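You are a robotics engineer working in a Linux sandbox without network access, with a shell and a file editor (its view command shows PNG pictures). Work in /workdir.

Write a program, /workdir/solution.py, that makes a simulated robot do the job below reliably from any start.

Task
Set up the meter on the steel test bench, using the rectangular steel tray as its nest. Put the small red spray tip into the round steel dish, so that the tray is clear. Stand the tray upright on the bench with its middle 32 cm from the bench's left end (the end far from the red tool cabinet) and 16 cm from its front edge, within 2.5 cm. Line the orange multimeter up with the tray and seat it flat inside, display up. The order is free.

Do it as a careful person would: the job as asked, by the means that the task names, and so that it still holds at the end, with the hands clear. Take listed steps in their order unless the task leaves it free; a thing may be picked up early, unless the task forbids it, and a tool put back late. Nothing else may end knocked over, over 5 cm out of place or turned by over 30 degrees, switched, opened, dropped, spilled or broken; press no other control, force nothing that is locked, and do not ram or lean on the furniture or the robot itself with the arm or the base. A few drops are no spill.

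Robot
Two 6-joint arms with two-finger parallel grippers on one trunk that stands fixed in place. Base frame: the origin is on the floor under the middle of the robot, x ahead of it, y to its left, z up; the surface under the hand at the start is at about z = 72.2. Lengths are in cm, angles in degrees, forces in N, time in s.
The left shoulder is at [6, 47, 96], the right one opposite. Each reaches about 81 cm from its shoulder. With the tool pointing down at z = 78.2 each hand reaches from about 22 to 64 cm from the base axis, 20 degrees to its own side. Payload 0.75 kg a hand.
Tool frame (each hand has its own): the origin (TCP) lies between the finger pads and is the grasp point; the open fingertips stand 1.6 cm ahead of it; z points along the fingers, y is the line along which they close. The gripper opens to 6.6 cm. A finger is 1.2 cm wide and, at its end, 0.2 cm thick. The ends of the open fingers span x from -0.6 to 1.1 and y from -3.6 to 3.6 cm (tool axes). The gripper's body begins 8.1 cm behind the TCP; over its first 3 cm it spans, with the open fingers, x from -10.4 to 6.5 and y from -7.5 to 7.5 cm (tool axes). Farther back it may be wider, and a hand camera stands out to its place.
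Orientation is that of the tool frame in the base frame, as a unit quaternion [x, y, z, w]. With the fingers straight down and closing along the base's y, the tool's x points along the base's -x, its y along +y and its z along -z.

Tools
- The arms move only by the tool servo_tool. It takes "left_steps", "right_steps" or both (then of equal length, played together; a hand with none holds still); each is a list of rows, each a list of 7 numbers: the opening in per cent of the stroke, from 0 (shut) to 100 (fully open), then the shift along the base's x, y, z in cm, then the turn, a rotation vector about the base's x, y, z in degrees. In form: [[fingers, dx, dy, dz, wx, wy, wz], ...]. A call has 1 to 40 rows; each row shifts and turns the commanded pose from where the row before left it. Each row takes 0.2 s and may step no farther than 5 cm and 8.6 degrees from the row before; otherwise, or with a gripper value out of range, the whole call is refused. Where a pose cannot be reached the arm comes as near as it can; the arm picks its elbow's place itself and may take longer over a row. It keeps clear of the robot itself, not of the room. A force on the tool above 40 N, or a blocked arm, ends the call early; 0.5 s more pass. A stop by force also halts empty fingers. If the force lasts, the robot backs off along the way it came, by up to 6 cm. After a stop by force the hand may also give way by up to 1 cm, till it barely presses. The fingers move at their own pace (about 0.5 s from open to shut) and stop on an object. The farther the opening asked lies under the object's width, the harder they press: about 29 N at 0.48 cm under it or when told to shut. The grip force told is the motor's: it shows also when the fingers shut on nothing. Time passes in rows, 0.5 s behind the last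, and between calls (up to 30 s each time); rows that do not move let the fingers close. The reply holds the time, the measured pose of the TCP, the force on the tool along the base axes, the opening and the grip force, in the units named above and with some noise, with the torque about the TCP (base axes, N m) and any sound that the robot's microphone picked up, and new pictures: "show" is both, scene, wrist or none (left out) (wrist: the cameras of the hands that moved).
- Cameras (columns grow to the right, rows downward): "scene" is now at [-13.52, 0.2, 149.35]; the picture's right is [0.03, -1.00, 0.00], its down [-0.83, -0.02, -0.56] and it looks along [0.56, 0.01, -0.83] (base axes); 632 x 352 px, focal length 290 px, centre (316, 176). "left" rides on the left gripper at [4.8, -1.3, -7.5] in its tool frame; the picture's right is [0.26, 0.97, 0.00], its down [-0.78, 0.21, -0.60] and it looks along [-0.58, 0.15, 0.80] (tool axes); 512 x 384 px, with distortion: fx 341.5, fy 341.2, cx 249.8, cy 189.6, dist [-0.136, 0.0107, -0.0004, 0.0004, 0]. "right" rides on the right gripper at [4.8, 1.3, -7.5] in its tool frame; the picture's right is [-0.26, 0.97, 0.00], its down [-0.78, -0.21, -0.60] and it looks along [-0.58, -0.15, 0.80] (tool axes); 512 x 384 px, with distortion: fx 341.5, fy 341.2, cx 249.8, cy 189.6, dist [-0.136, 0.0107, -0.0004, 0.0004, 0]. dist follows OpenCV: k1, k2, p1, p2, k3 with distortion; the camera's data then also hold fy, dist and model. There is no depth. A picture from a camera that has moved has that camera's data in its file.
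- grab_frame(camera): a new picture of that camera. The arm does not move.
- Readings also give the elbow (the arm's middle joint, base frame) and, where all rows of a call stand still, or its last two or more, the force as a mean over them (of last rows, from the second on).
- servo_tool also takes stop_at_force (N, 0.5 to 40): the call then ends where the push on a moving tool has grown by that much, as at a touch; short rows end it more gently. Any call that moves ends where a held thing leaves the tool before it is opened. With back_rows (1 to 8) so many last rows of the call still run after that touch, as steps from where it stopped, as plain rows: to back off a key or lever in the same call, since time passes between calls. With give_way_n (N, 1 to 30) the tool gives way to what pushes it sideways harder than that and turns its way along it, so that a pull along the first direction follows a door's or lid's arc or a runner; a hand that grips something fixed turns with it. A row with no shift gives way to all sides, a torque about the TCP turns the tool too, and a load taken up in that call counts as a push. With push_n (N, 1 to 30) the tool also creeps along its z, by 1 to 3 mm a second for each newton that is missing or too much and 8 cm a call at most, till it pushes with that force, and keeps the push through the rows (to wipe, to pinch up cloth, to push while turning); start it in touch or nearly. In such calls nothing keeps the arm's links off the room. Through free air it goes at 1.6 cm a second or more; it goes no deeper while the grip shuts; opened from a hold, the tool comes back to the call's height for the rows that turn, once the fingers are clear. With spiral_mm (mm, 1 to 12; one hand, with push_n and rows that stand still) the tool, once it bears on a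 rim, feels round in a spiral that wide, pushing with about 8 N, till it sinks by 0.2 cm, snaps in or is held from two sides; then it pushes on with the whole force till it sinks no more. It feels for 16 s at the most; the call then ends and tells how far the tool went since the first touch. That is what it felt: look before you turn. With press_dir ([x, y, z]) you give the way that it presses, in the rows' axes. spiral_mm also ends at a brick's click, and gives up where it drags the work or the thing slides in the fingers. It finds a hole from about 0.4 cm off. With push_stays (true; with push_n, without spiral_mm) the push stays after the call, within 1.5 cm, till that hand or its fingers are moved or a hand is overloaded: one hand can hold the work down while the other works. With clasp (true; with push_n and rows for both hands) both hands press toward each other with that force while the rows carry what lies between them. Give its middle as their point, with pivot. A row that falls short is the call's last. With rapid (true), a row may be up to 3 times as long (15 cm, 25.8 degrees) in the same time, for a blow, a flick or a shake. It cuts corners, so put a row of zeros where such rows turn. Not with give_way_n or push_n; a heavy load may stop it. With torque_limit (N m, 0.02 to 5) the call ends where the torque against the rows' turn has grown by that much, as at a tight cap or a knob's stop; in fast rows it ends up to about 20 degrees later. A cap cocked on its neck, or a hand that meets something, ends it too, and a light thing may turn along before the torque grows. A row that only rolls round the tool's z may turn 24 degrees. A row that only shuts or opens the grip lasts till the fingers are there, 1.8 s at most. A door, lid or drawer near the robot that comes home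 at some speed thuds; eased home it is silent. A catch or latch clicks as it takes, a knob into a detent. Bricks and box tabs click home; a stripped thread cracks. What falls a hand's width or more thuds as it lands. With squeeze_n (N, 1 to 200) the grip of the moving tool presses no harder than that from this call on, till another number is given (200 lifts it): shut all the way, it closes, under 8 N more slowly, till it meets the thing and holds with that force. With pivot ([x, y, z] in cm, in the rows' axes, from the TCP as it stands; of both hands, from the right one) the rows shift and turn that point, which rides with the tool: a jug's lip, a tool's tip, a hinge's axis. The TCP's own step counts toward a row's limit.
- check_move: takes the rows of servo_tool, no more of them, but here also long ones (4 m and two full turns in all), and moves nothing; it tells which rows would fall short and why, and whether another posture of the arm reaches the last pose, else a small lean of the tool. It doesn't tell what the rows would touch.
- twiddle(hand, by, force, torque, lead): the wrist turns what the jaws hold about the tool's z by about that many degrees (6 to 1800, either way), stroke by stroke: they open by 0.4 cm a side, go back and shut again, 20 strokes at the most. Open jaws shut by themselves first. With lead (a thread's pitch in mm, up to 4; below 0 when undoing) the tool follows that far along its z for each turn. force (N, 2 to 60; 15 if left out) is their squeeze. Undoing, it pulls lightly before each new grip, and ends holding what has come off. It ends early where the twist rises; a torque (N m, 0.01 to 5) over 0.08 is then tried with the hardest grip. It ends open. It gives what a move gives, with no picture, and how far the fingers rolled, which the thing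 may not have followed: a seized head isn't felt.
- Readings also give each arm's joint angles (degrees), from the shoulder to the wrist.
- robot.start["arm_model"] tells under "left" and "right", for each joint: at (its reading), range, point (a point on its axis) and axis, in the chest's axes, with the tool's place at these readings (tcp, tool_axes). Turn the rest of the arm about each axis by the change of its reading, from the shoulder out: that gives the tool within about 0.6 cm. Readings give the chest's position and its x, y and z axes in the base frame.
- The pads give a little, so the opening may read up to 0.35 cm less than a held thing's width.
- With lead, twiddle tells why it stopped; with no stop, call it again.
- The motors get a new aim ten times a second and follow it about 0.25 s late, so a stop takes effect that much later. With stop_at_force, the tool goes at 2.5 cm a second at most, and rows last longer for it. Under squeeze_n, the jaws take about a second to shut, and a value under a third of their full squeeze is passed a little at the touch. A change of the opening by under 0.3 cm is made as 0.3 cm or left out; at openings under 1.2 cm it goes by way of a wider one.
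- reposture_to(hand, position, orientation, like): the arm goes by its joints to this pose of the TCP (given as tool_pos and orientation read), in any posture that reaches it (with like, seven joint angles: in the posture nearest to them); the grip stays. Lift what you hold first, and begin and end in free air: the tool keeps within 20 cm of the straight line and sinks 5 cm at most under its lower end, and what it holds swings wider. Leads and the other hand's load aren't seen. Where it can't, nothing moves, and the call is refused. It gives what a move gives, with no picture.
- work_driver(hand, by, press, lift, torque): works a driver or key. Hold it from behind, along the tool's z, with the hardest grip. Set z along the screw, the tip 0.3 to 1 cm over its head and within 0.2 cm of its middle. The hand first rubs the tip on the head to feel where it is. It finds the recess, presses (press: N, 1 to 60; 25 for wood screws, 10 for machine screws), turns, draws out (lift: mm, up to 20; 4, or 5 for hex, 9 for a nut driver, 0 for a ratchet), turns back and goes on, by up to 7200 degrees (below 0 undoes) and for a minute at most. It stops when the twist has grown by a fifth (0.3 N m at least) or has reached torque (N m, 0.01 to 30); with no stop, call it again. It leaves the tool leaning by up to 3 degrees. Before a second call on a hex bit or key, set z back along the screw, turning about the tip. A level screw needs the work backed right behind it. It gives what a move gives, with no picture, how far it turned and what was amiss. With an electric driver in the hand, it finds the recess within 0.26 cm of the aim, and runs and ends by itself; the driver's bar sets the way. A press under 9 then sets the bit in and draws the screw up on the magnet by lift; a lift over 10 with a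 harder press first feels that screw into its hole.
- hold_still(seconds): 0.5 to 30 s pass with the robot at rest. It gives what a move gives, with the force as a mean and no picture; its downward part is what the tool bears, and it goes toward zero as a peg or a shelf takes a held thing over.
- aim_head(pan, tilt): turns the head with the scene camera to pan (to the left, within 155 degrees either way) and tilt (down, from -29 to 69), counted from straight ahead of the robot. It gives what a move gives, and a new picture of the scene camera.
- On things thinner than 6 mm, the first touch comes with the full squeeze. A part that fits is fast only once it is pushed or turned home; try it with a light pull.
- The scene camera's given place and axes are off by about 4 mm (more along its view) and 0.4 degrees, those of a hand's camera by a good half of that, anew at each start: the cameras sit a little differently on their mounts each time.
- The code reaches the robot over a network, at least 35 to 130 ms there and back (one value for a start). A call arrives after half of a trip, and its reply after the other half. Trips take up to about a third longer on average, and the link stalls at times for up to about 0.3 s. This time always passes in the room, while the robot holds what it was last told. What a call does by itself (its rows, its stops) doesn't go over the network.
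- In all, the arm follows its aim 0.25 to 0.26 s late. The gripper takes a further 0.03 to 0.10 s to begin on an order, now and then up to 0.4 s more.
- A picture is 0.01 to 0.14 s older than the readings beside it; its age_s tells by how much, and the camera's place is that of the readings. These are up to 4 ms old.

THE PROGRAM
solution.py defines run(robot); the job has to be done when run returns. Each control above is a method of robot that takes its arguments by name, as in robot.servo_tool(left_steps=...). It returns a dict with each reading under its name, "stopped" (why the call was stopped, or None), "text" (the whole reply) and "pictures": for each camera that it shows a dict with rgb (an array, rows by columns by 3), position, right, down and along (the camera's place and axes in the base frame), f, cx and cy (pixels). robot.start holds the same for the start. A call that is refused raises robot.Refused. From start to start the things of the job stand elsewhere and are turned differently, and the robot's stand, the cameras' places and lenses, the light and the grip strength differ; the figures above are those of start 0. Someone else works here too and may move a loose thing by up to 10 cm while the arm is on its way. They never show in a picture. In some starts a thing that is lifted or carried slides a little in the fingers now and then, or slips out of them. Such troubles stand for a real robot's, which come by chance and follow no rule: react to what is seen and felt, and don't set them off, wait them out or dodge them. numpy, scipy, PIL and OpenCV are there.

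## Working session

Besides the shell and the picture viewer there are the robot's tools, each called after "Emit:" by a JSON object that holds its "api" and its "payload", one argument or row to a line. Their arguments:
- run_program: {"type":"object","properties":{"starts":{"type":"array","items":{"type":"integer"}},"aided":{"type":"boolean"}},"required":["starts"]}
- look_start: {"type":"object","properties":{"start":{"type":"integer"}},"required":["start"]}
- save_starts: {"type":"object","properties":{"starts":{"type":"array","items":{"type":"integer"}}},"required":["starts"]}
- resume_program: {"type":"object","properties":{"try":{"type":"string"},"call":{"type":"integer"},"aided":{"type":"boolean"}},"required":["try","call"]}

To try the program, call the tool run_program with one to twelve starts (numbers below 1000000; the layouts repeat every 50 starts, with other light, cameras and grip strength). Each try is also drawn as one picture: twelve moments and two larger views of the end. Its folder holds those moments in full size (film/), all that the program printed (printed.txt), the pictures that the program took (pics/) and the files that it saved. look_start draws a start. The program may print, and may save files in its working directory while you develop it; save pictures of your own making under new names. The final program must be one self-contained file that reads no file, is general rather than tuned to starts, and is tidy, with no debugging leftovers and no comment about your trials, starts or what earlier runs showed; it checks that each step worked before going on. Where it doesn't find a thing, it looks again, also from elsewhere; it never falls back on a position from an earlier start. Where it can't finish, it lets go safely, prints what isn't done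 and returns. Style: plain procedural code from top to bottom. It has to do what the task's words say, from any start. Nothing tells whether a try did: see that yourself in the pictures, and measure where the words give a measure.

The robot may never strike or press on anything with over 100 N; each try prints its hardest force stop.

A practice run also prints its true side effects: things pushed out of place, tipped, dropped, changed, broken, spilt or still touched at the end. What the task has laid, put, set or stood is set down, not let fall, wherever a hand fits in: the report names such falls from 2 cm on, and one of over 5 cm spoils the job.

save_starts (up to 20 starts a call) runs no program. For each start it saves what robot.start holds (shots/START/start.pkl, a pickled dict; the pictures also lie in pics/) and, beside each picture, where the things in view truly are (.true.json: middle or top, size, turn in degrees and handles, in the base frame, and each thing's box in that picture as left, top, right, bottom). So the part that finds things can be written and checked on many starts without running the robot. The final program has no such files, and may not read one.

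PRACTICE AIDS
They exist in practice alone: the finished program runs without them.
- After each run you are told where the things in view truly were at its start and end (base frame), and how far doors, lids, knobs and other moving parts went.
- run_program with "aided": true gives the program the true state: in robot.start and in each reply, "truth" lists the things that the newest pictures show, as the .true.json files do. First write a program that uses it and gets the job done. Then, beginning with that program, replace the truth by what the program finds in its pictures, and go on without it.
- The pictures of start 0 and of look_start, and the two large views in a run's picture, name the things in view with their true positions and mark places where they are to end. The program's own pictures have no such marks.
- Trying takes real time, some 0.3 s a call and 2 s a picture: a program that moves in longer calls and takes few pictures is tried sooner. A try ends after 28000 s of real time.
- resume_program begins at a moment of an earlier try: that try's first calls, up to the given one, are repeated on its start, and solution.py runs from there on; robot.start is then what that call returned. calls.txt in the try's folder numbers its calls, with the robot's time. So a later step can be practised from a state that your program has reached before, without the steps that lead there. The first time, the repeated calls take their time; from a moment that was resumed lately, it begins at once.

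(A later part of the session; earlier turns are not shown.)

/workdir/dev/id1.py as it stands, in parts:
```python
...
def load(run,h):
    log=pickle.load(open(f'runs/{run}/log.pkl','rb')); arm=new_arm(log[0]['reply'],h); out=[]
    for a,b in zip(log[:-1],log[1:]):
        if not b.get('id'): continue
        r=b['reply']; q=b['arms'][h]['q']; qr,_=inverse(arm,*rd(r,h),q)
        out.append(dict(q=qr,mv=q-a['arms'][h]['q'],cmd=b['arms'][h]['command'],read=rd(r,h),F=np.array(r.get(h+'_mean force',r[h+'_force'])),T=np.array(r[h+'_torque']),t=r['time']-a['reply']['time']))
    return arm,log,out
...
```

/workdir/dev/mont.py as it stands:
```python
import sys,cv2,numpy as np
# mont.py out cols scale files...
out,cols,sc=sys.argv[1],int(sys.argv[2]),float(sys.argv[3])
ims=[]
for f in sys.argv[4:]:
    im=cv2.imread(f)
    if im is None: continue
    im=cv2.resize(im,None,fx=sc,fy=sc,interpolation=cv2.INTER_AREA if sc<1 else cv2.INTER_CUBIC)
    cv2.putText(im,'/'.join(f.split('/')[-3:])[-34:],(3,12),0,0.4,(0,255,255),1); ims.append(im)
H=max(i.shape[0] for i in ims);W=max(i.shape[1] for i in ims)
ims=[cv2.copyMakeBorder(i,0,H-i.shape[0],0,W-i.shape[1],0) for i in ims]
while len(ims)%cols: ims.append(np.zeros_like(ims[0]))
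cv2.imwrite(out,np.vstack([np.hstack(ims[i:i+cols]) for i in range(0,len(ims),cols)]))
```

```bash
cd /workdir; cat > dev/lay.py <<'E'
import json,numpy as np
def truth(i):
    T={}
    for c in ['scene','left','right']:
        for t in json.load(open(f'shots/{i}/pics/000_{c}.true.json'))['things']: T.setdefault(t['name'],t)
    return T
if __name__=='__main__':
  for i in range(30):
    T=truth(i); b=np.array(T['the steel test bench']['top'][:2])-5
    f=lambda n:'(%5.1f %5.1f %4.0f)'%(*(np.array(T[n]['centre'][:2])-b),T[n]['yaw']) if n in T else '(       -        )'
    print('%2d'%i,b,'meter',f('orange multimeter'),'tray',f('steel drip tray'),'dish',f('steel parts dish'),'gun',f('black spray gun'),'nip',f('brass hose nipple'),'un',f('brass hose union'),'filt',f('black filter housing'))
  for n,t in truth(0).items(): print(n,t)
E
python3 dev/lay.py
```

```text
 0 [32. 10.] meter ( -4.6 -16.4    5) tray (  6.6  12.0  -90) dish ( 21.3  -7.2 -103) gun ( 19.9 -33.7  -80) nip (-10.0 -46.2  -50) un ( 10.6 -49.4 -110) filt ( 36.6 -28.3  -90)
 1 [47.  5.] meter ( -9.0 -18.0   77) tray (  0.0  15.5  -90) dish ( 20.1   9.0 -113) gun ( 13.3 -30.2  -80) nip (-10.0 -46.2  -50) un (  4.0 -45.9 -110) filt (       -        )
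 2 [32. 10.] meter ( -3.9 -18.9   38) tray (  7.8  12.0  -90) dish ( 27.8  -3.0  -90) gun ( 21.1 -33.7  -80) nip (-10.0 -46.2  -50) un (       -        ) filt (       -        )
 3 [37. 10.] meter (  1.1 -28.4  -27) tray (  7.5  12.0  -90) dish ( 27.5  -3.0  -90) gun ( 20.8 -33.7  -80) nip (-10.0 -46.2  -50) un ( 11.5 -49.4 -110) filt (       -        )
 4 [37.  5.] meter ( -5.4 -24.6  150) tray (  5.2  12.0  -90) dish ( 20.3 -11.0  -80) gun ( 18.5 -33.7  -80) nip (-10.0 -46.2  -50) un (  9.2 -49.4 -110) filt (       -        )
 5 [37.  5.] meter ( -5.8 -27.1 -180) tray ( -2.6  12.0  -90) dish ( 21.9   0.2  108) gun ( 10.7 -33.7  -80) nip (-10.0 -46.2  -50) un (  1.4 -49.4 -110) filt ( 27.4 -28.3  -90)
 6 [32.  5.] meter ( -0.4 -25.8  -36) tray (  8.6  12.0  -90) dish ( 28.6  -3.0  -90) gun (       -        ) nip (       -        ) un (       -        ) filt (       -        )
 7 [37. 15.] meter ( -6.6 -18.6   16) tray (  7.8  12.0  -90) dish ( 27.8  -3.0  -90) gun ( 21.1 -33.7  -80) nip (-10.0 -46.2  -50) un ( 11.8 -49.4 -110) filt (       -        )
 8 [37.  5.] meter ( -8.0 -18.1   91) tray ( -2.4  12.0  -90) dish ( 19.4 -12.0   85) gun ( 10.9 -33.7  -80) nip (-10.0 -46.2  -50) un (  1.6 -49.4 -110) filt ( 27.6 -28.3  -90)
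 9 [42.  5.] meter ( -8.3 -23.1  -53) tray (  0.0  15.7  -90) dish ( 20.6   9.0  160) gun ( 13.3 -30.0  -80) nip (-10.0 -46.2  -50) un (  4.0 -45.6 -110) filt (       -        )
10 [32. 10.] meter (  8.3 -18.0  -90) tray (  8.3  12.0  -90) dish (       -        ) gun (       -        ) nip (       -        ) un (       -        ) filt (       -        )
11 [37.  5.] meter ( -7.5 -22.2  154) tray (  3.8  12.0  -90) dish ( 23.8  -3.0  -90) gun ( 17.1 -33.7  -80) nip (-10.0 -46.2  -50) un (  7.8 -49.4 -110) filt ( 33.8 -28.3  -90)
12 [37.  5.] meter ( -5.7 -31.7 -158) tray (  0.0   8.0  -90) dish ( 21.1  -3.9    2) gun ( 13.3 -37.6  -80) nip (-10.0 -46.2  -50) un (       -        ) filt (       -        )
13 [37. 10.] meter ( -6.0 -22.3   78) tray (  3.2  12.0  -90) dish ( 19.3  -5.7  105) gun ( 16.5 -33.7  -80) nip (-10.0 -46.2  -50) un (  7.2 -49.4 -110) filt ( 33.2 -28.3  -90)
14 [37. 10.] meter ( -6.7 -23.5 -150) tray (  0.0   7.8  -90) dish ( 20.0  -1.0 -160) gun ( 13.3 -37.9  -80) nip (-10.0 -46.2  -50) un (  4.0 -53.6 -110) filt ( 30.0 -32.6  -90)
15 [37. 10.] meter ( -6.8 -20.9   67) tray (  0.0  16.3  -90) dish ( 21.0   0.3   54) gun ( 13.3 -29.4  -80) nip (       -        ) un (       -        ) filt (       -        )
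16 [37. 10.] meter ( -4.8 -18.9   12) tray (  0.0   7.2  -90) dish ( 18.1 -14.9   87) gun ( 13.3 -38.5  -80) nip (-10.0 -46.2  -50) un (  4.0 -54.2 -110) filt ( 30.0 -33.1  -90)
17 [32.  5.] meter ( -3.8 -18.2 -176) tray (  0.0  16.5  -90) dish ( 20.0   6.5    2) gun (       -        ) nip (       -        ) un (       -        ) filt (       -        )
18 [42.  5.] meter ( -7.6 -20.3  -89) tray (  0.0  15.5  -90) dish ( 21.6   3.9   -4) gun ( 13.3 -30.1  -80) nip (-10.0 -46.2  -50) un (  4.0 -45.8 -110) filt (       -        )
19 [37.  5.] meter ( -4.3 -22.3 -164) tray (  0.0  15.9  -90) dish ( 20.5  -4.2   61) gun ( 13.3 -29.8  -80) nip (-10.0 -46.2  -50) un (  4.0 -45.5 -110) filt ( 30.0 -24.5  -90)
20 [37.  5.] meter ( -6.3 -14.9  -88) tray (  0.0  15.0  -90) dish ( 19.1  -7.6  -13) gun (       -        ) nip (       -        ) un (       -        ) filt (       -        )
21 [37.  5.] meter ( -9.5 -26.0   94) tray (  0.0   8.1  -90) dish ( 19.0   4.1  -77) gun ( 13.3 -37.6  -80) nip (-10.0 -46.2  -50) un (  4.0 -53.3 -110) filt ( 30.0 -32.2  -90)
22 [37. 15.] meter ( -5.4 -24.9 -133) tray (  5.7  12.0  -90) dish ( 25.7  -3.0  -90) gun ( 19.0 -33.7  -80) nip (-10.0 -46.2  -50) un (  9.7 -49.4 -110) filt ( 35.7 -28.3  -90)
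23 [37. 10.] meter ( -4.8 -21.9 -128) tray (  4.3  12.0  -90) dish ( 19.1  -5.2 -170) gun ( 17.6 -33.7  -80) nip (-10.0 -46.2  -50) un (  8.3 -49.4 -110) filt ( 34.3 -28.3  -90)
24 [42.  5.] meter ( -4.1 -14.9   88) tray (  0.0   8.5  -90) dish ( 20.1  -1.1   77) gun (       -        ) nip (-10.0 -46.2  -50) un (       -        ) filt (       -        )
25 [37. 10.] meter ( -6.6 -15.3   84) tray (  0.0  16.1  -90) dish ( 21.3  -0.1    7) gun ( 13.3 -29.5  -80) nip (-10.0 -46.2  -50) un (  4.0 -45.2 -110) filt ( 30.0 -24.2  -90)
26 [37.  5.] meter ( -3.8 -23.1    3) tray (  0.0   8.3  -90) dish ( 20.0 -13.5 -156) gun ( 13.3 -37.4  -80) nip (-10.0 -46.2  -50) un (       -        ) filt (       -        )
27 [37. 10.] meter ( -6.0 -25.5 -113) tray (  3.2  12.0  -90) dish ( 20.6  -5.6  -21) gun (       -        ) nip (-10.0 -46.2  -50) un (       -        ) filt (       -        )
28 [42.  5.] meter ( -6.2 -21.1  173) tray (  0.0  16.2  -90) dish ( 20.9   7.7 -102) gun ( 13.3 -29.5  -80) nip (-10.0 -46.2  -50) un (  4.0 -45.2 -110) filt ( 30.0 -24.2  -90)
29 [37.  5.] meter ( -1.3 -18.7 -159) tray (  5.2  12.0  -90) dish ( 22.0  -6.4 -167) gun (       -        ) nip (       -        ) un (       -        ) filt (       -        )
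red spray tip {'name': 'red spray tip', 'centre': [38.6, 22.0, 74.0], 'size': [2.8, 2.8, 2.9], 'yaw': -90.0, 'tilt': 0, 'foot_top_z': [72.6, 75.5], 'box': [248, 167, 257, 177]}
parts dish {'name': 'parts dish', 'top': [53.3, 2.8, 73.6], 'size': [9.4, 9.4], 'yaw': -103.0}
steel drip tray {'name': 'steel drip tray', 'centre': [38.6, 22.0, 73.9], 'size': [13.0, 18.0, 3.5], 'yaw': -90.0, 'tilt': 0, 'foot_top_z': [72.2, 75.7], 'box': [226, 146, 275, 198]}
the steel test bench {'name': 'the steel test bench', 'top': [37.0, 15.0, 72.2], 'size': [40.0, 32.0], 'yaw': -90.0}
orange multimeter {'name': 'orange multimeter', 'centre': [27.4, -6.4, 75.0], 'size': [9.8, 16.0, 5.6], 'yaw': 5.0, 'tilt': 0, 'foot_top_z': [72.2, 77.8], 'box': [314, 187, 371, 220]}
drip tray {'name': 'drip tray', 'top': [38.6, 22.0, 72.6], 'size': [12.4, 17.4], 'yaw': -90.0}
steel parts dish {'name': 'steel parts dish', 'centre': [53.3, 2.8, 74.3], 'size': [15.0, 14.6, 4.2], 'yaw': -103.0, 'tilt': 0, 'foot_top_z': [72.2, 76.4], 'box': [291, 117, 336, 153]}
black spray gun {'name': 'black spray gun', 'centre': [51.9, -23.7, 73.8], 'size': [22.3, 14.9, 3.2], 'yaw': -80.0, 'tilt': 0, 'foot_top_z': [72.2, 75.4], 'box': [355, 122, 428, 158]}
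brass hose nipple {'name': 'brass hose nipple', 'centre': [22.0, -36.2, 73.9], 'size': [3.5, 3.0, 3.5], 'yaw': -50.0, 'tilt': 0, 'foot_top_z': [72.2, 75.7], 'box': [440, 218, 453, 223]}
black filter housing {'name': 'black filter housing', 'centre': [68.6, -18.3, 76.6], 'size': [10.6, 8.2, 8.8], 'yaw': -90.0, 'tilt': 0, 'foot_top_z': [72.2, 80.9], 'box': [361, 92, 389, 116]}
brass hose union {'name': 'brass hose union', 'centre': [42.6, -39.4, 73.7], 'size': [3.9, 3.4, 3.0], 'yaw': -110.0, 'tilt': 0, 'foot_top_z': [72.2, 75.2], 'box': [435, 160, 449, 173]}
```

```bash
cd /workdir; python3 dev/mont.py viz/a.png 2 1.25 runs/012_start25/pics/0{20,21}_{left,right}.png; ls runs/012_start25/pics/*left.png
```

```text
runs/012_start25/pics/000_left.png
runs/012_start25/pics/002_left.png
runs/012_start25/pics/003_left.png
runs/012_start25/pics/005_left.png
runs/012_start25/pics/006_left.png
runs/012_start25/pics/013_left.png
runs/012_start25/pics/014_left.png
runs/012_start25/pics/015_left.png
runs/012_start25/pics/016_left.png
runs/012_start25/pics/033_left.png
runs/012_start25/pics/034_left.png
runs/012_start25/pics/036_left.png
runs/012_start25/pics/037_left.png[ WARN:0@0.009] global loadsave.cpp:275 findDecoder imread_('runs/012_start25/pics/020_left.png'): can't open/read file: check file path/integrity
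[ WARN:0@0.009] global loadsave.cpp:275 findDecoder imread_('runs/012_start25/pics/020_right.png'): can't open/read file: check file path/integrity
[ WARN:0@0.009] global loadsave.cpp:275 findDecoder imread_('runs/012_start25/pics/021_left.png'): can't open/read file: check file path/integrity
[ WARN:0@0.009] global loadsave.cpp:275 findDecoder imread_('runs/012_start25/pics/021_right.png'): can't open/read file: check file path/integrity
Traceback (most recent call last):
  File "/workdir/dev/mont.py", line 10, in <module>
    H=max(i.shape[0] for i in ims);W=max(i.shape[1] for i in ims)
ValueError: max() iterable argument is empty
```

```bash
cd /workdir; ls; ls dev runs; wc -l dev/*.py; cat dev/see.py
```

```text
dev
pics
runs
shots
solution.py
start0
viz
dev:
act.py
act_old.py
ba.pkl
ba.py
ba2.py
cal.pkl
camerr.py
chk.py
devhead.py
ex1.py
ex2.py
ex3.py
ex4.py
ex5.py
ex6.py
ex7.py
ex8.py
fitj.py
fitj2.py
fitj3.py
fitk.py
id1.py
id2.pkl
id2.py
id3.py
id4.py
k2.py
k3.py
k4.py
k5.py
k6.py
kin.py
lay.py
list.py
mont.py
see.py
t1.py
t2.py

runs:
003_start1
004_start1
005_start1
005_start16
006_start10
006_start24
006_start7
007_start25
008_start25
009_start25
010_start25
011_start12
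011_start25
011_start3
012_start25
  226 dev/act.py
  203 dev/act_old.py
   81 dev/ba.py
   42 dev/ba2.py
   18 dev/camerr.py
   13 dev/chk.py
    3 dev/devhead.py
   34 dev/ex1.py
   55 dev/ex2.py
   40 dev/ex3.py
   48 dev/ex4.py
   72 dev/ex5.py
   74 dev/ex6.py
   25 dev/ex7.py
   75 dev/ex8.py
   24 dev/fitj.py
   24 dev/fitj2.py
   11 dev/fitj3.py
   18 dev/fitk.py
   20 dev/id1.py
   33 dev/id2.py
   40 dev/id3.py
   44 dev/id4.py
   17 dev/k2.py
   24 dev/k3.py
   20 dev/k4.py
   16 dev/k5.py
   21 dev/k6.py
   34 dev/kin.py
   12 dev/lay.py
    9 dev/list.py
   13 dev/mont.py
  166 dev/see.py
   32 dev/t1.py
   14 dev/t2.py
 1601 total
import cv2
import numpy as np
from scipy.spatial.transform import Rotation as Rot

BENCH_Z = 72.2
METER = np.array([4.9, 8.0, 4.4])        # half width, half length, height of the holster
METER_ROUND = 1.9
PLATE = np.array([3.8, 6.83, 4.65])      # half width, half length, height of the face
DISPLAY = np.array([3.05, 2.5, 5.97])    # half width, from, to


def unit(v):
    return v / (np.linalg.norm(v, axis=-1, keepdims=True) + 1e-12)


def project(pic, points):
    q = (points - pic["position"]) @ np.array([pic["right"], pic["down"], pic["along"]]).T
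    depth = np.maximum(q[..., 2], 0.5)
    x, y = q[..., 0] / depth, q[..., 1] / depth
    if "dist" in pic:
        k1, k2, p1, p2 = pic["dist"][:4]
        r = np.minimum(x * x + y * y, 2.0)
        s = 1 + k1 * r + k2 * r * r
        x, y = x * s + 2 * p1 * x * y + p2 * (r + 2 * x * x), y * s + p1 * (r + 2 * y * y) + 2 * p2 * x * y
    return np.stack([pic["cx"] + pic["f"] * x, pic["cy"] + pic.get("fy", pic["f"]) * y], -1)


def rays(pic, pixels):
    lens = np.array([[pic["f"], 0, pic["cx"]], [0, pic.get("fy", pic["f"]), pic["cy"]], [0, 0, 1]])
    flat = cv2.undistortPoints(np.array(pixels, float).reshape(-1, 1, 2), lens,
                               np.array(pic.get("dist", np.zeros(5)), float)).reshape(-1, 2)
    return np.c_[flat, np.ones(len(flat))] @ np.array([pic["right"], pic["down"], pic["along"]])


def on_plane(pic, pixels, z):
    d = rays(pic, pixels)
    return pic["position"] + d * ((z - pic["position"][2]) / np.minimum(d[:, 2:], -1e-3))


def sample(image, pixels):
    """Bilinear values of an image at any array of pixels."""
    flat = pixels.reshape(-1, 2).astype(np.float32)
    n = len(flat)
    flat = np.vstack([flat, np.zeros((-n % 512, 2), np.float32)]).reshape(-1, 512, 2)
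    out = cv2.remap(image, flat, None, cv2.INTER_LINEAR, borderMode=cv2.BORDER_CONSTANT, borderValue=0)
    return out.reshape((-1,) + image.shape[2:])[:n].reshape(pixels.shape[:-1] + image.shape[2:])


def blur(image, sigma):
    return cv2.GaussianBlur(image.astype(np.float32), (0, 0), sigma)


def place(points, pose, pivot=None):
    """Model points at poses [x, y, z, heading, tilt x, tilt y]; the tilt turns about pivot."""
    pose = np.asarray(pose, float)
    many = pose.reshape(-1, 6)
    zero = np.zeros(len(many))
    heading = Rot.from_rotvec(np.c_[zero, zero, many[:, 3]], degrees=True).as_matrix()
    tilt = Rot.from_rotvec(np.c_[many[:, 4:6], zero], degrees=True).as_matrix()
    about = many[:, None, :3] if pivot is None else pivot
    out = (points @ heading.transpose(0, 2, 1) + many[:, None, :3] - about) @ tilt.transpose(0, 2, 1) + about
    return out.reshape(pose.shape[:-1] + points.shape)


def search(score, guess, spread, rounds=9, count=900):
    """Cross-entropy search for the pose with the best score."""
    rng = np.random.default_rng(0)
    poses = guess + rng.normal(size=(3 * count, 6)) * spread
    for k in range(rounds):
        value = score(poses) - 0.006 * (((poses - guess) / spread) ** 2).sum(1)
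        order = np.argsort(-value)[:40]
        best = poses[order]
        step = (best[rng.integers(0, 40, count)] - best[rng.integers(0, 40, count)]) * 0.5
        poses = np.vstack([best, best[rng.integers(0, 20, count)] + step + rng.normal(size=(count, 6)) * spread * 0.1 * 0.7 ** k])
    return best[0], score(best[:1])[0]


def outline(half_x, y0, y1, z, spacing):
    """Points along a rectangle and their outward normals."""
    points, normals = [], []
    corners = np.array([[-half_x, y0, z], [half_x, y0, z], [half_x, y1, z], [-half_x, y1, z]])
    for k, normal in enumerate([[0, -1, 0], [1, 0, 0], [0, 1, 0], [-1, 0, 0]]):
        a, b = corners[k], corners[(k + 1) % 4]
        n = max(2, int(np.linalg.norm(b - a) / spacing))
        points.append(a + (b - a) * ((np.arange(n) + 1) / (n + 1))[:, None])
        normals.append(np.tile(normal, (n, 1)))
    return np.vstack(points), np.vstack(normals).astype(float)


def fit_edges(pic, points, normals, respond, pose, guess, spread, pivot, reaches):
    """Draws a model's edges onto those of the picture. Gives the pose and which points found their edge."""
    pose = np.array(pose, float)
    tangents = np.cross([0, 0, 1.0], normals)
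    for reach in reaches:
        at = project(pic, place(points, pose, pivot))
        along = unit(project(pic, place(points + 0.02 * tangents, pose, pivot)) - at)
        across = along[:, ::-1] * [1, -1]
        across *= np.sign(((project(pic, place(points + 0.02 * normals, pose, pivot)) - at) * across).sum(1))[:, None]
        offsets = np.arange(-reach - 1, reach + 1.01, 0.25)
        pixels = at[:, None] + offsets[:, None] * across[:, None]
        strength = respond(pixels)
        free = sample(pic["free"], pixels).min(1) > 0.99
        peak = (strength * np.exp(-0.5 * (offsets / (1.2 * reach)) ** 2)).argmax(1)
        top = strength[np.arange(len(peak)), peak]
        near = np.clip(strength - 0.6 * top[:, None], 0, None) * (np.abs(offsets - offsets[peak, None]) < 1.6)
        shift = (near * offsets).sum(1) / (near.sum(1) + 1e-9)
        found = free & (top > 1)
        target = at + shift[:, None] * across
        for _ in range(4):
            trial = project(pic, place(points, pose + np.vstack([np.zeros(6), 0.01 * np.eye(6)]), pivot))
            miss = ((trial - target) * across).sum(-1)
            slope = (miss[1:] - miss[0]).T / 0.01
            weight = found * np.minimum(top / 3, 1) / (1 + (miss[0] / max(0.3 * reach, 0.5)) ** 2) ** 2
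            normal = slope.T @ (slope * weight[:, None]) + np.diag(1 / spread ** 2)
            pose -= np.linalg.solve(normal, slope.T @ (weight * miss[0]) + (pose - guess) / spread ** 2)
    return pose, free, found & (np.abs(miss[0]) < 1.0)


def orangeness(rgb):
    r, g, b = blur(rgb, 0.6).transpose(2, 0, 1)
    vivid = np.clip(((r - b) / (r + g + b + 25) - 0.17) / 0.12, 0, 1)
    hue = (g - b) / np.maximum(r - b, 1)
    return vivid * np.clip((hue - 0.2) / 0.15, 0, 1) * np.clip((0.95 - hue) / 0.15, 0, 1)


def fit_meter(pic, guess, spread, pivot=None):
    """The meter's pose near a guess, and the share of its edges that were found."""
    guess, spread = np.array(guess, float), np.array(spread, float)
    scale = pic["f"] / np.linalg.norm(guess[:3] - pic["position"])
    orange = blur(orangeness(pic["rgb"]), max(0.5, 0.25 * scale))
    light = blur(np.log(pic["rgb"][..., 1] + 10.0), max(0.5, 0.25 * scale))
    toward = unit(pic["position"] - guess[:3]) @ Rot.from_euler("z", guess[3], degrees=True).as_matrix()
    ring, out = outline(METER[0] - 0.3, -METER[1] + 0.3, METER[1] - 0.3, 3.4, 1.6)
    ring = ring[out @ toward > -0.35]
    face = np.array([[x, y, PLATE[2]] for x in (-3.1, -1, 1, 3.1) for y in (-6.1, -3.5, -1, 1.7)])
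    glass = np.array([[x, y, PLATE[2]] for x in (-2.4, -0.8, 0.8, 2.4) for y in (3.1, 4.2, 5.3)])
    around, out = outline(METER[0] + 1.0, -METER[1] - 1.0, METER[1] + 1.0, 2.2, 2.5)
    around[:, 2] -= 2.0 * np.clip(out @ toward, 0, 1)
    parts = np.cumsum([len(ring), len(face), len(glass)])
    probes = np.vstack([ring, face, glass, around])
    layers = np.dstack([orange * pic["free"], light * pic["free"], pic["free"]])

    def score(poses):
        r, f, g, a = np.split(sample(layers, project(pic, place(probes, poses, pivot))), parts, axis=1)
        seen = g[..., 2].sum(1) + 0.01
        gap = g[..., 1].sum(1) / seen - f[..., 1].sum(1) / (f[..., 2].sum(1) + 0.01)
        gap = np.clip(gap, -1, 1.3) * np.minimum(seen / 6, 1) * np.minimum(f[..., 2].sum(1) / 6, 1)
        return (r[..., 0].sum(1) / (0.7 * r[..., 2].sum(1) + 0.3 * len(ring)) + 0.5 * gap
                - f[..., 0].mean(1) - g[..., 0].mean(1) - a[..., 0].mean(1))

    pose, _ = search(score, guess, spread)
    toward = unit(pic["position"] - pose[:3]) @ Rot.from_euler("z", pose[3], degrees=True).as_matrix()
    plate, plate_out = outline(PLATE[0], -PLATE[1], PLATE[1], PLATE[2], 0.5)
    plate[plate_out @ toward > 0, 2] -= 0.2
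    glass, glass_out = outline(*DISPLAY, PLATE[2] + 0.02, 0.4)
    red = blur(pic["rgb"][..., 0], 0.6)
    green = blur(pic["rgb"][..., 1], 0.6)

    def respond(pixels):
        profile = np.vstack([sample(red, pixels[:len(plate)]), -sample(green, pixels[len(plate):])])
        return np.gradient(profile, 0.25, axis=1) / 4

    reach = max(2.0, 0.6 * scale)
    pose, free, good = fit_edges(pic, np.vstack([plate, glass]), np.vstack([plate_out, glass_out]), respond,
                                 pose, guess, spread, pivot, [reach, max(1.5, reach / 2), max(1.5, reach / 4), 1.5])
    return pose, good.sum() / max(free.sum(), 0.5 * len(free))
```

```bash
cd /workdir; cat dev/act.py; cat dev/devhead.py; cat dev/ex8.py
```

```text
HANDS = ("left", "right")
UP = np.array([0.0, 0.0, 1.0])
JOINTS = [0, 1, 3, 4, 5, 6]
SAG = np.array([0.0, 0.027, 0.009, 0.035, 0.023, 0.0])        # degrees for each cm of lever
FRICTION = np.array([0.14, 0.43, 0.26, 0.03, 0.15, 0.13])      # degrees, without load
STIFFNESS = np.array([230.0, 240.0, 510.0, 90.0, 200.0, 50.0])  # N cm for each degree
ERROR_SPREAD = np.r_[1.0, 0.7, 0.7, 2.2, 2.2, 2.5, [0.2] * 3, [0.35] * 3, [0.7] * 3]


def spin(vector):
    return cv2.Rodrigues(np.array(vector, float))[0]


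def spin_of(matrix):
    return Rot.from_matrix(matrix).as_rotvec()


def heading(degrees):
    return np.array([np.cos(np.radians(degrees)), np.sin(np.radians(degrees)), 0.0])


def aim(toward, lean, roll=0.0):
    """Tool axes with the fingers leaning from straight down toward a heading."""
    n, lean = heading(toward), np.radians(lean)
    z = n * np.sin(lean) - UP * np.cos(lean)
    x = -n * np.cos(lean) - UP * np.sin(lean)
    return np.c_[x, np.cross(z, x), z] @ spin(UP * np.radians(roll))


def new_arm(start, hand):
    model = start["arm_model"][hand]
    chest, axes = np.array(start["chest position"]), np.array(start["chest axes"])
    return {"at": np.radians(model["at"])[JOINTS], "range": np.radians(model["range"])[JOINTS],
            "points": chest + np.array(model["point"])[JOINTS] @ axes,
            "axes": unit(np.array(model["axis"])[JOINTS] @ axes),
            "tcp": chest + np.array(model["tcp"]) @ axes,
            "tool": Rot.from_matrix((np.array(model["tool_axes"]) @ axes).T).as_matrix(),
            "error": np.zeros(15), "doubt": np.diag(ERROR_SPREAD ** 2),
            "slack": np.zeros(6), "bias": np.zeros(6), "push": np.zeros(3), "grip": 100.0}


def forward(arm, q):
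    """Tool place, tool axes, Jacobian and joint places at these joint angles."""
    turn, shift, axes, points = np.eye(3), np.zeros(3), [], []
    for axis, point, angle in zip(arm["axes"], arm["points"], q - arm["at"]):
        axes.append(turn @ axis)
        points.append(turn @ point + shift)
        step = spin(axes[-1] * angle)
        turn, shift = step @ turn, step @ (shift - points[-1]) + points[-1]
    p, axes, points = turn @ arm["tcp"] + shift, np.array(axes), np.array(points)
    return p, turn @ arm["tool"], np.vstack([np.cross(axes, p - points).T, axes.T]), points


def inverse(arm, p, tool, q):
    """Joint angles near q for a pose, and how far they miss it."""
    scale = np.r_[1, 1, 1, 20, 20, 20]
    for _ in range(40):
        at, axes, jac, _ = forward(arm, q)
        miss = np.r_[p - at, spin_of(tool @ axes.T)] * scale
        if np.linalg.norm(miss) < 0.005:
            break
        jac = jac * scale[:, None]
        step = np.linalg.solve(jac.T @ jac + 0.5 * np.eye(6), jac.T @ miss)
        q = np.clip(q + step * min(1, 0.3 / np.abs(step).max()), *arm["range"].T)
    return q, np.linalg.norm(miss)


def error_map(arm, q):
    """How the unknown offsets of an arm shift and turn its camera's idea of the tool (cm, degrees)."""
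    _, tool, jac, _ = forward(arm, q)
    m = np.zeros((6, 15))
    m[:, :6] = jac * np.r_[[np.pi / 180] * 3, 1, 1, 1][:, None]
    m[:3, 6:9], m[3:, 9:12], m[:3, 12:] = tool, tool, np.eye(3)
    return m


def tool_error(arm, q):
    e = error_map(arm, q) @ (arm["error"] * np.r_[[1] * 6, [0] * 6, [1] * 3])
    return e[:3], spin(np.radians(e[3:]))


def lead(arm, q):
    """The pose to command so that the soft joints come to rest at q."""
    p, tool, jac, points = forward(arm, q)
    sag = SAG * jac[2]
    load = np.cross(jac[3:].T, p + tool @ arm.get("touch", np.zeros(3)) - points) @ arm["push"] / STIFFNESS
    friction = FRICTION + 0.45 * np.abs(sag + 0.5 * load)
    return forward(arm, q + np.radians(sag + load + arm["slack"] * friction + arm["bias"]))[:2]


def take(job, reply):
    """Notes a reply's readings, corrected by what is known of each arm's offsets."""
    job["reply"] = reply
    for hand in HANDS:
        arm = job[hand]
        arm["read"] = (np.array(reply[hand + "_tool_pos"]), Rot.from_quat(reply[hand + "_orientation"]).as_matrix())
        arm["q"], _ = inverse(arm, *arm["read"], np.radians(reply[hand + "_joint angles"])[JOINTS])
        shift, turn = tool_error(arm, arm["q"])
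        arm["p"], arm["R"] = arm["read"][0] + shift, turn @ arm["read"][1]
        arm["width"] = reply[hand + "_gripper_width"]
        arm["force"] = np.array(reply[hand + "_force"])
        if "command" not in arm:
            relax(arm)
    LOG.append(dict(reply=reply, arms={h: {k: copy.deepcopy(job[h].get(k)) for k in ("command", "error", "p", "R", "q", "slack", "bias", "push", "touch")} for h in HANDS}))  # DEV


def relax(arm):
    """The arm's command is now the one that holds it where it is."""
    arm["slack"], arm["bias"], arm["push"] = np.zeros(6), np.zeros(6), np.zeros(3)
    arm["command"] = lead(arm, arm["q"])


def joints_for(arm, p, tool, q):
    for _ in range(2):
        shift, turn = tool_error(arm, q)
        q, miss = inverse(arm, p - shift, turn.T @ tool, q)
    return q, miss


def between(a, b, t):
    return a[0] + t * (b[0] - a[0]), spin(t * spin_of(b[1] @ a[1].T)) @ a[1]


def row_count(a, b, step):
    return int(max(1, np.ceil(np.linalg.norm(b[0] - a[0]) / step),
                   np.ceil(np.degrees(np.linalg.norm(spin_of(b[1] @ a[1].T))) / min(6.5, 3 * step))))


def play(job, commands, show="none", rest=1, **options):
    """Sends lists of commanded poses, one list a hand."""
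    rows = {hand: [] for hand in commands}
    for poses in zip(*commands.values()):
        last = {hand: job[hand]["command"] for hand in commands}
        n = 1
        for hand, pose in zip(commands, poses):
            n = max(n, int(np.ceil(np.linalg.norm(pose[0] - last[hand][0]) / 4.8)),
                    int(np.ceil(np.degrees(np.linalg.norm(spin_of(pose[1] @ last[hand][1].T))) / 8.4)))
        for hand, pose in zip(commands, poses):
            row = np.r_[pose[0] - last[hand][0], np.degrees(spin_of(pose[1] @ last[hand][1].T))] / n
            rows[hand] += [[job[hand]["grip"], *row.tolist()]] * n
            job[hand]["command"] = pose
    for hand in rows:
        rows[hand] += [[job[hand]["grip"], 0, 0, 0, 0, 0, 0]] * rest
    total = len(rows[hand])
    for first in range(0, total, 40):
        reply = job["robot"].servo_tool(show=show if first + 40 >= total else "none", **options,
                                        **{hand + "_steps": r[first:first + 40] for hand, r in rows.items()})
        take(job, reply)
        if reply["stopped"]:
            print("STOP", reply["stopped"])
            for hand in commands:
                relax(job[hand])
            return False
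    return True


def move(job, ways, step=3.5, show="none", rest=1, learn=0.6, **options):
    """Takes each hand through its list of poses."""
    starts = {hand: [(job[hand]["p"], job[hand]["R"])] + way[:-1] for hand, way in ways.items()}
    legs = len(next(iter(ways.values())))
    counts = [max(row_count(starts[hand][k], ways[hand][k], step) for hand in ways) for k in range(legs)]
    commands, aims = {}, {}
    for hand, way in ways.items():
        arm, commands[hand] = job[hand], []
        q = arm["q"]
        for a, b, n in zip(starts[hand], way, counts):
            for k in range(n):
                before = q
                q, _ = joints_for(arm, *between(a, b, (k + 1) / n), q)
                arm["slack"] = np.clip(arm["slack"] + np.degrees(q - before) / 0.1, -1, 1)
                commands[hand].append(lead(arm, q))
        aims[hand] = q
    done = play(job, commands, show, rest, **options)
    for hand, way in ways.items():
        arm = job[hand]
        arm["goal"] = way[-1]
        arm["miss"] = way[-1][0] - arm["p"]
        arm["qmiss"] = np.degrees(aims[hand] - arm["q"])  # DEV
        if done:
            arm["bias"] = np.clip(arm["bias"] + learn * np.degrees(aims[hand] - arm["q"]) * [0, 1, 1, 0, 1, 0], -1.5, 1.5)
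    return done


def settle(job, hands, within=0.15, tries=3):
    for _ in range(tries):
        off = [hand for hand in hands if np.linalg.norm(job[hand]["miss"][:3]) > within]
        if off:
            move(job, {hand: [job[hand]["goal"]] for hand in off})


def finger_mask(pic, arm):
    """1 where the hand's own fingers leave the picture free."""
    free = np.ones(pic["rgb"].shape[:2], np.float32)
    section = np.array([[-0.55, 0, 2.0], [1.0, 0, 1.9], [1.0, 0.4, 1.9], [-0.55, 0.4, 2.0],
                        [-1.9, 0, -3.8], [3.3, 0, -3.8], [3.3, 2.6, -3.8], [-1.9, 2.6, -3.8]])
    rays_ = np.array([a + t * (b - a) for a, b in zip(section[:4], section[4:]) for t in np.linspace(0, 1.3, 9)])
    for side in (-1, 1):
        points = (rays_ + [0, arm["width"] / 2 - 0.12, 0]) * [1, side, 1]
        hull = cv2.convexHull(project(pic, arm["read"][0] + points @ arm["read"][1].T).astype(np.int32))
        cv2.fillConvexPoly(free, hull, 0)
    return free


def hand_picture(job, hand, pic):
    """A hand camera's picture with its place corrected by the arm's known offsets."""
    arm = job[hand]
    e = error_map(arm, arm["q"]) @ arm["error"]
    turn, tcp = spin(np.radians(e[3:])), arm["read"][0]
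    fixed = dict(pic, free=finger_mask(pic, arm), position=tcp + e[:3] + turn @ (pic["position"] - tcp), pivot=tcp + e[:3])
    fixed.update({name: turn @ pic[name] for name in ("right", "down", "along")})
    return fixed


def calibrate(job, hand, pic, seen, known, doubt=(0.12, 0.12, 0.1, 0.3, 0.3, 0.4)):
    """Updates an arm's offsets from where its camera saw a thing whose place is known."""
    arm = job[hand]
    turn = spin(UP * np.radians(known[3] - seen[3]))
    miss = np.r_[known[:3] + turn @ (pic["pivot"] - seen[:3]) - pic["pivot"],
                 np.degrees(spin_of(turn @ spin(np.radians([seen[4], seen[5], 0])).T))]
    m = error_map(arm, arm["q"])
    gain = arm["doubt"] @ m.T @ np.linalg.inv(m @ arm["doubt"] @ m.T + np.diag(np.square(doubt)))
    arm["error"] = arm["error"] + gain @ miss
    arm["doubt"] = (np.eye(15) - gain @ m) @ arm["doubt"]
    take(job, job["reply"])
    return miss
import copy, pickle  # DEV
LOG = []  # DEV
np.set_printoptions(precision=2, suppress=True, linewidth=220)  # DEV

def truth(job,name='orange multimeter'):
    for e in LOG[::-1]:
        for t in e['reply'].get('truth',[]):
            if t['name']==name: return t
def tpose(job,name='orange multimeter'):
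    t=truth(job,name); return np.array([*t['centre'][:2],BENCH_Z,t['yaw'],0,0])
STIFF=np.array([150,115,280,50,150,30.])
def side(m,hand):
    yaw=m[3]; want=-1 if hand=='left' else 1
    return yaw if heading(yaw)[1]*want>0 else yaw+180
def contact(roll,w):
    return np.array([-0.35,0,1.7]) if roll==0 else np.array([0.2,-np.sign(roll)*w/2,1.6])
def clasp_pose(m,hand,lean,z,gap,roll=0,w=6.6):
    yaw=side(m,hand); n=heading(yaw)
    R=aim(yaw,lean,roll)
    return (m[:3]-n*(METER[0]+gap)+UP*z-R@contact(roll,w),R)
def look(job,h):
    pic=hand_picture(job,h,job['reply']['pictures'][h]); g=tpose(job)
    v,q=fit_meter(pic,g,[1.2,1.2,.8,3,2.5,2.5],pic['pivot'])
    print('look',h,'q',round(q,2),calibrate(job,h,pic,v,g) if q>.55 else None)
def run(robot):
    job={'robot':robot}
    for h in HANDS: job[h]=new_arm(robot.start,h)
    take(job,robot.start)
    try: test(job)
    finally: pickle.dump(LOG,open('log.pkl','wb'))
def tips(job): return {h:job[h]['p']+job[h]['R']@job[h]['touch'] for h in HANDS}
def squeeze(job):
    A=[];b=[]
    for h,s in zip(HANDS,(1,-1)):
        a=job[h]; qc,_=inverse(a,*a['command'],a['q']); p,R,J,pts=forward(a,a['q'])
        A.append(s*np.cross(J[3:,0],p+R@a['touch']-pts[0])[:2]); b.append(np.degrees(qc-a['q'])[0]*STIFFNESS[0])
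    return np.linalg.solve(A,b)
def status(job,tag):
    t=truth(job); c=tips(job); mid=(c['left']+c['right'])/2
    print(tag,'meter',t['centre'],t['yaw'],t['tilt'],'mid-meter',mid-t['centre'],'sep',np.linalg.norm(c['left']-c['right']).round(2),'sq',squeeze(job),'t',job['reply']['time'])
    for h in HANDS:
        a=job[h]
        print('    ',h[0],'miss',a['miss'],'qmiss',a['qmiss'],'slack',a['slack'][:3],'bias',a['bias'][1:3],'F',a['force'],'w',a['width'])
def test(job):
    robot=job['robot']
    take(job,robot.aim_head(pan=0,tilt=57))
    for lean,w,zc,rl,force in ((38,6.6,2.2,0,13),(52,6.6,2.2,90,11),(45,0.0,2.2,0,13)):
        roll={'left':-rl,'right':rl}
        for h in HANDS: job[h]['grip']=100; job[h]['touch']=contact(roll[h],w)
        for attempt in range(2):
            m=tpose(job)
            for l,z,gap in ((20,16,7),(38,9,6)):
                move(job,{h:[clasp_pose(m,h,l,z,gap)] for h in HANDS},show='wrist'); print([job[h]['miss'] for h in HANDS])
                for h in HANDS: look(job,h)
            m=tpose(job)
            P=lambda z,gap:{h:[clasp_pose(m,h,lean,z,gap,roll[h],w)] for h in HANDS}
            move(job,P(9,5),show='both'); print([job[h]['miss'] for h in HANDS])
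            for h in HANDS: look(job,h)
            for h in HANDS: job[h]['grip']=w/6.6*100
            move(job,P(zc+1.5,1.8),show='both'); print([job[h]['miss'] for h in HANDS])
            move(job,P(zc,0.8),step=1,show='scene'); print([job[h]['miss'] for h in HANDS])
            if np.linalg.norm(tpose(job)[:2]-m[:2])<0.5: break
        n={h:heading(side(m,h)) for h in HANDS}; R={h:P(0,0)[h][0][1] for h in HANDS}
        for h in HANDS: job[h]['push']=n[h]*force*0.5
        move(job,P(zc,0),step=0.4,learn=0,show='scene'); status(job,f'== lean {lean} roll {rl} w {w} touch')
        c=tips(job); base=(c['left']+c['right'])/2
        def carry(shift,tag,up,learn=0.5):
            c=tips(job); d=np.linalg.norm(c['left']-c['right'])
            for h in HANDS: job[h]['push']=n[h]*force+UP*up
            ok=move(job,{h:[(base+shift-n[h]*d/2-R[h]@job[h]['touch'],R[h])] for h in HANDS},step=0.7,learn=learn,show='scene'); status(job,tag)
            c=tips(job)
            return ok and abs((c['left'][2]+c['right'][2])/2-truth(job)['centre'][2]-(zc-2.8))<1.2
        ok=carry(np.zeros(3),'squeeze',0,0)
        for sh in ([0,0,.7],[0,0,1.5],[0,0,3],[0,0,5],[1.5,2,5.2],[3,5,5.4],[3,5,5],[1.5,2,4.5],[0,0,4],[0,0,2],[0,0,.7],[0,0,0]):
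            if not ok: break
            ok=carry(np.array(sh),f'to {sh}',2.2)
        for h in HANDS: job[h]['push']=np.zeros(3); job[h]['bias']*=0
        move(job,{h:[(job[h]['p']-n[h]*1.5+UP*.3,R[h]),(job[h]['p']-n[h]*4+UP*6,R[h])] for h in HANDS},step=1.5,show='scene'); status(job,'open')
```

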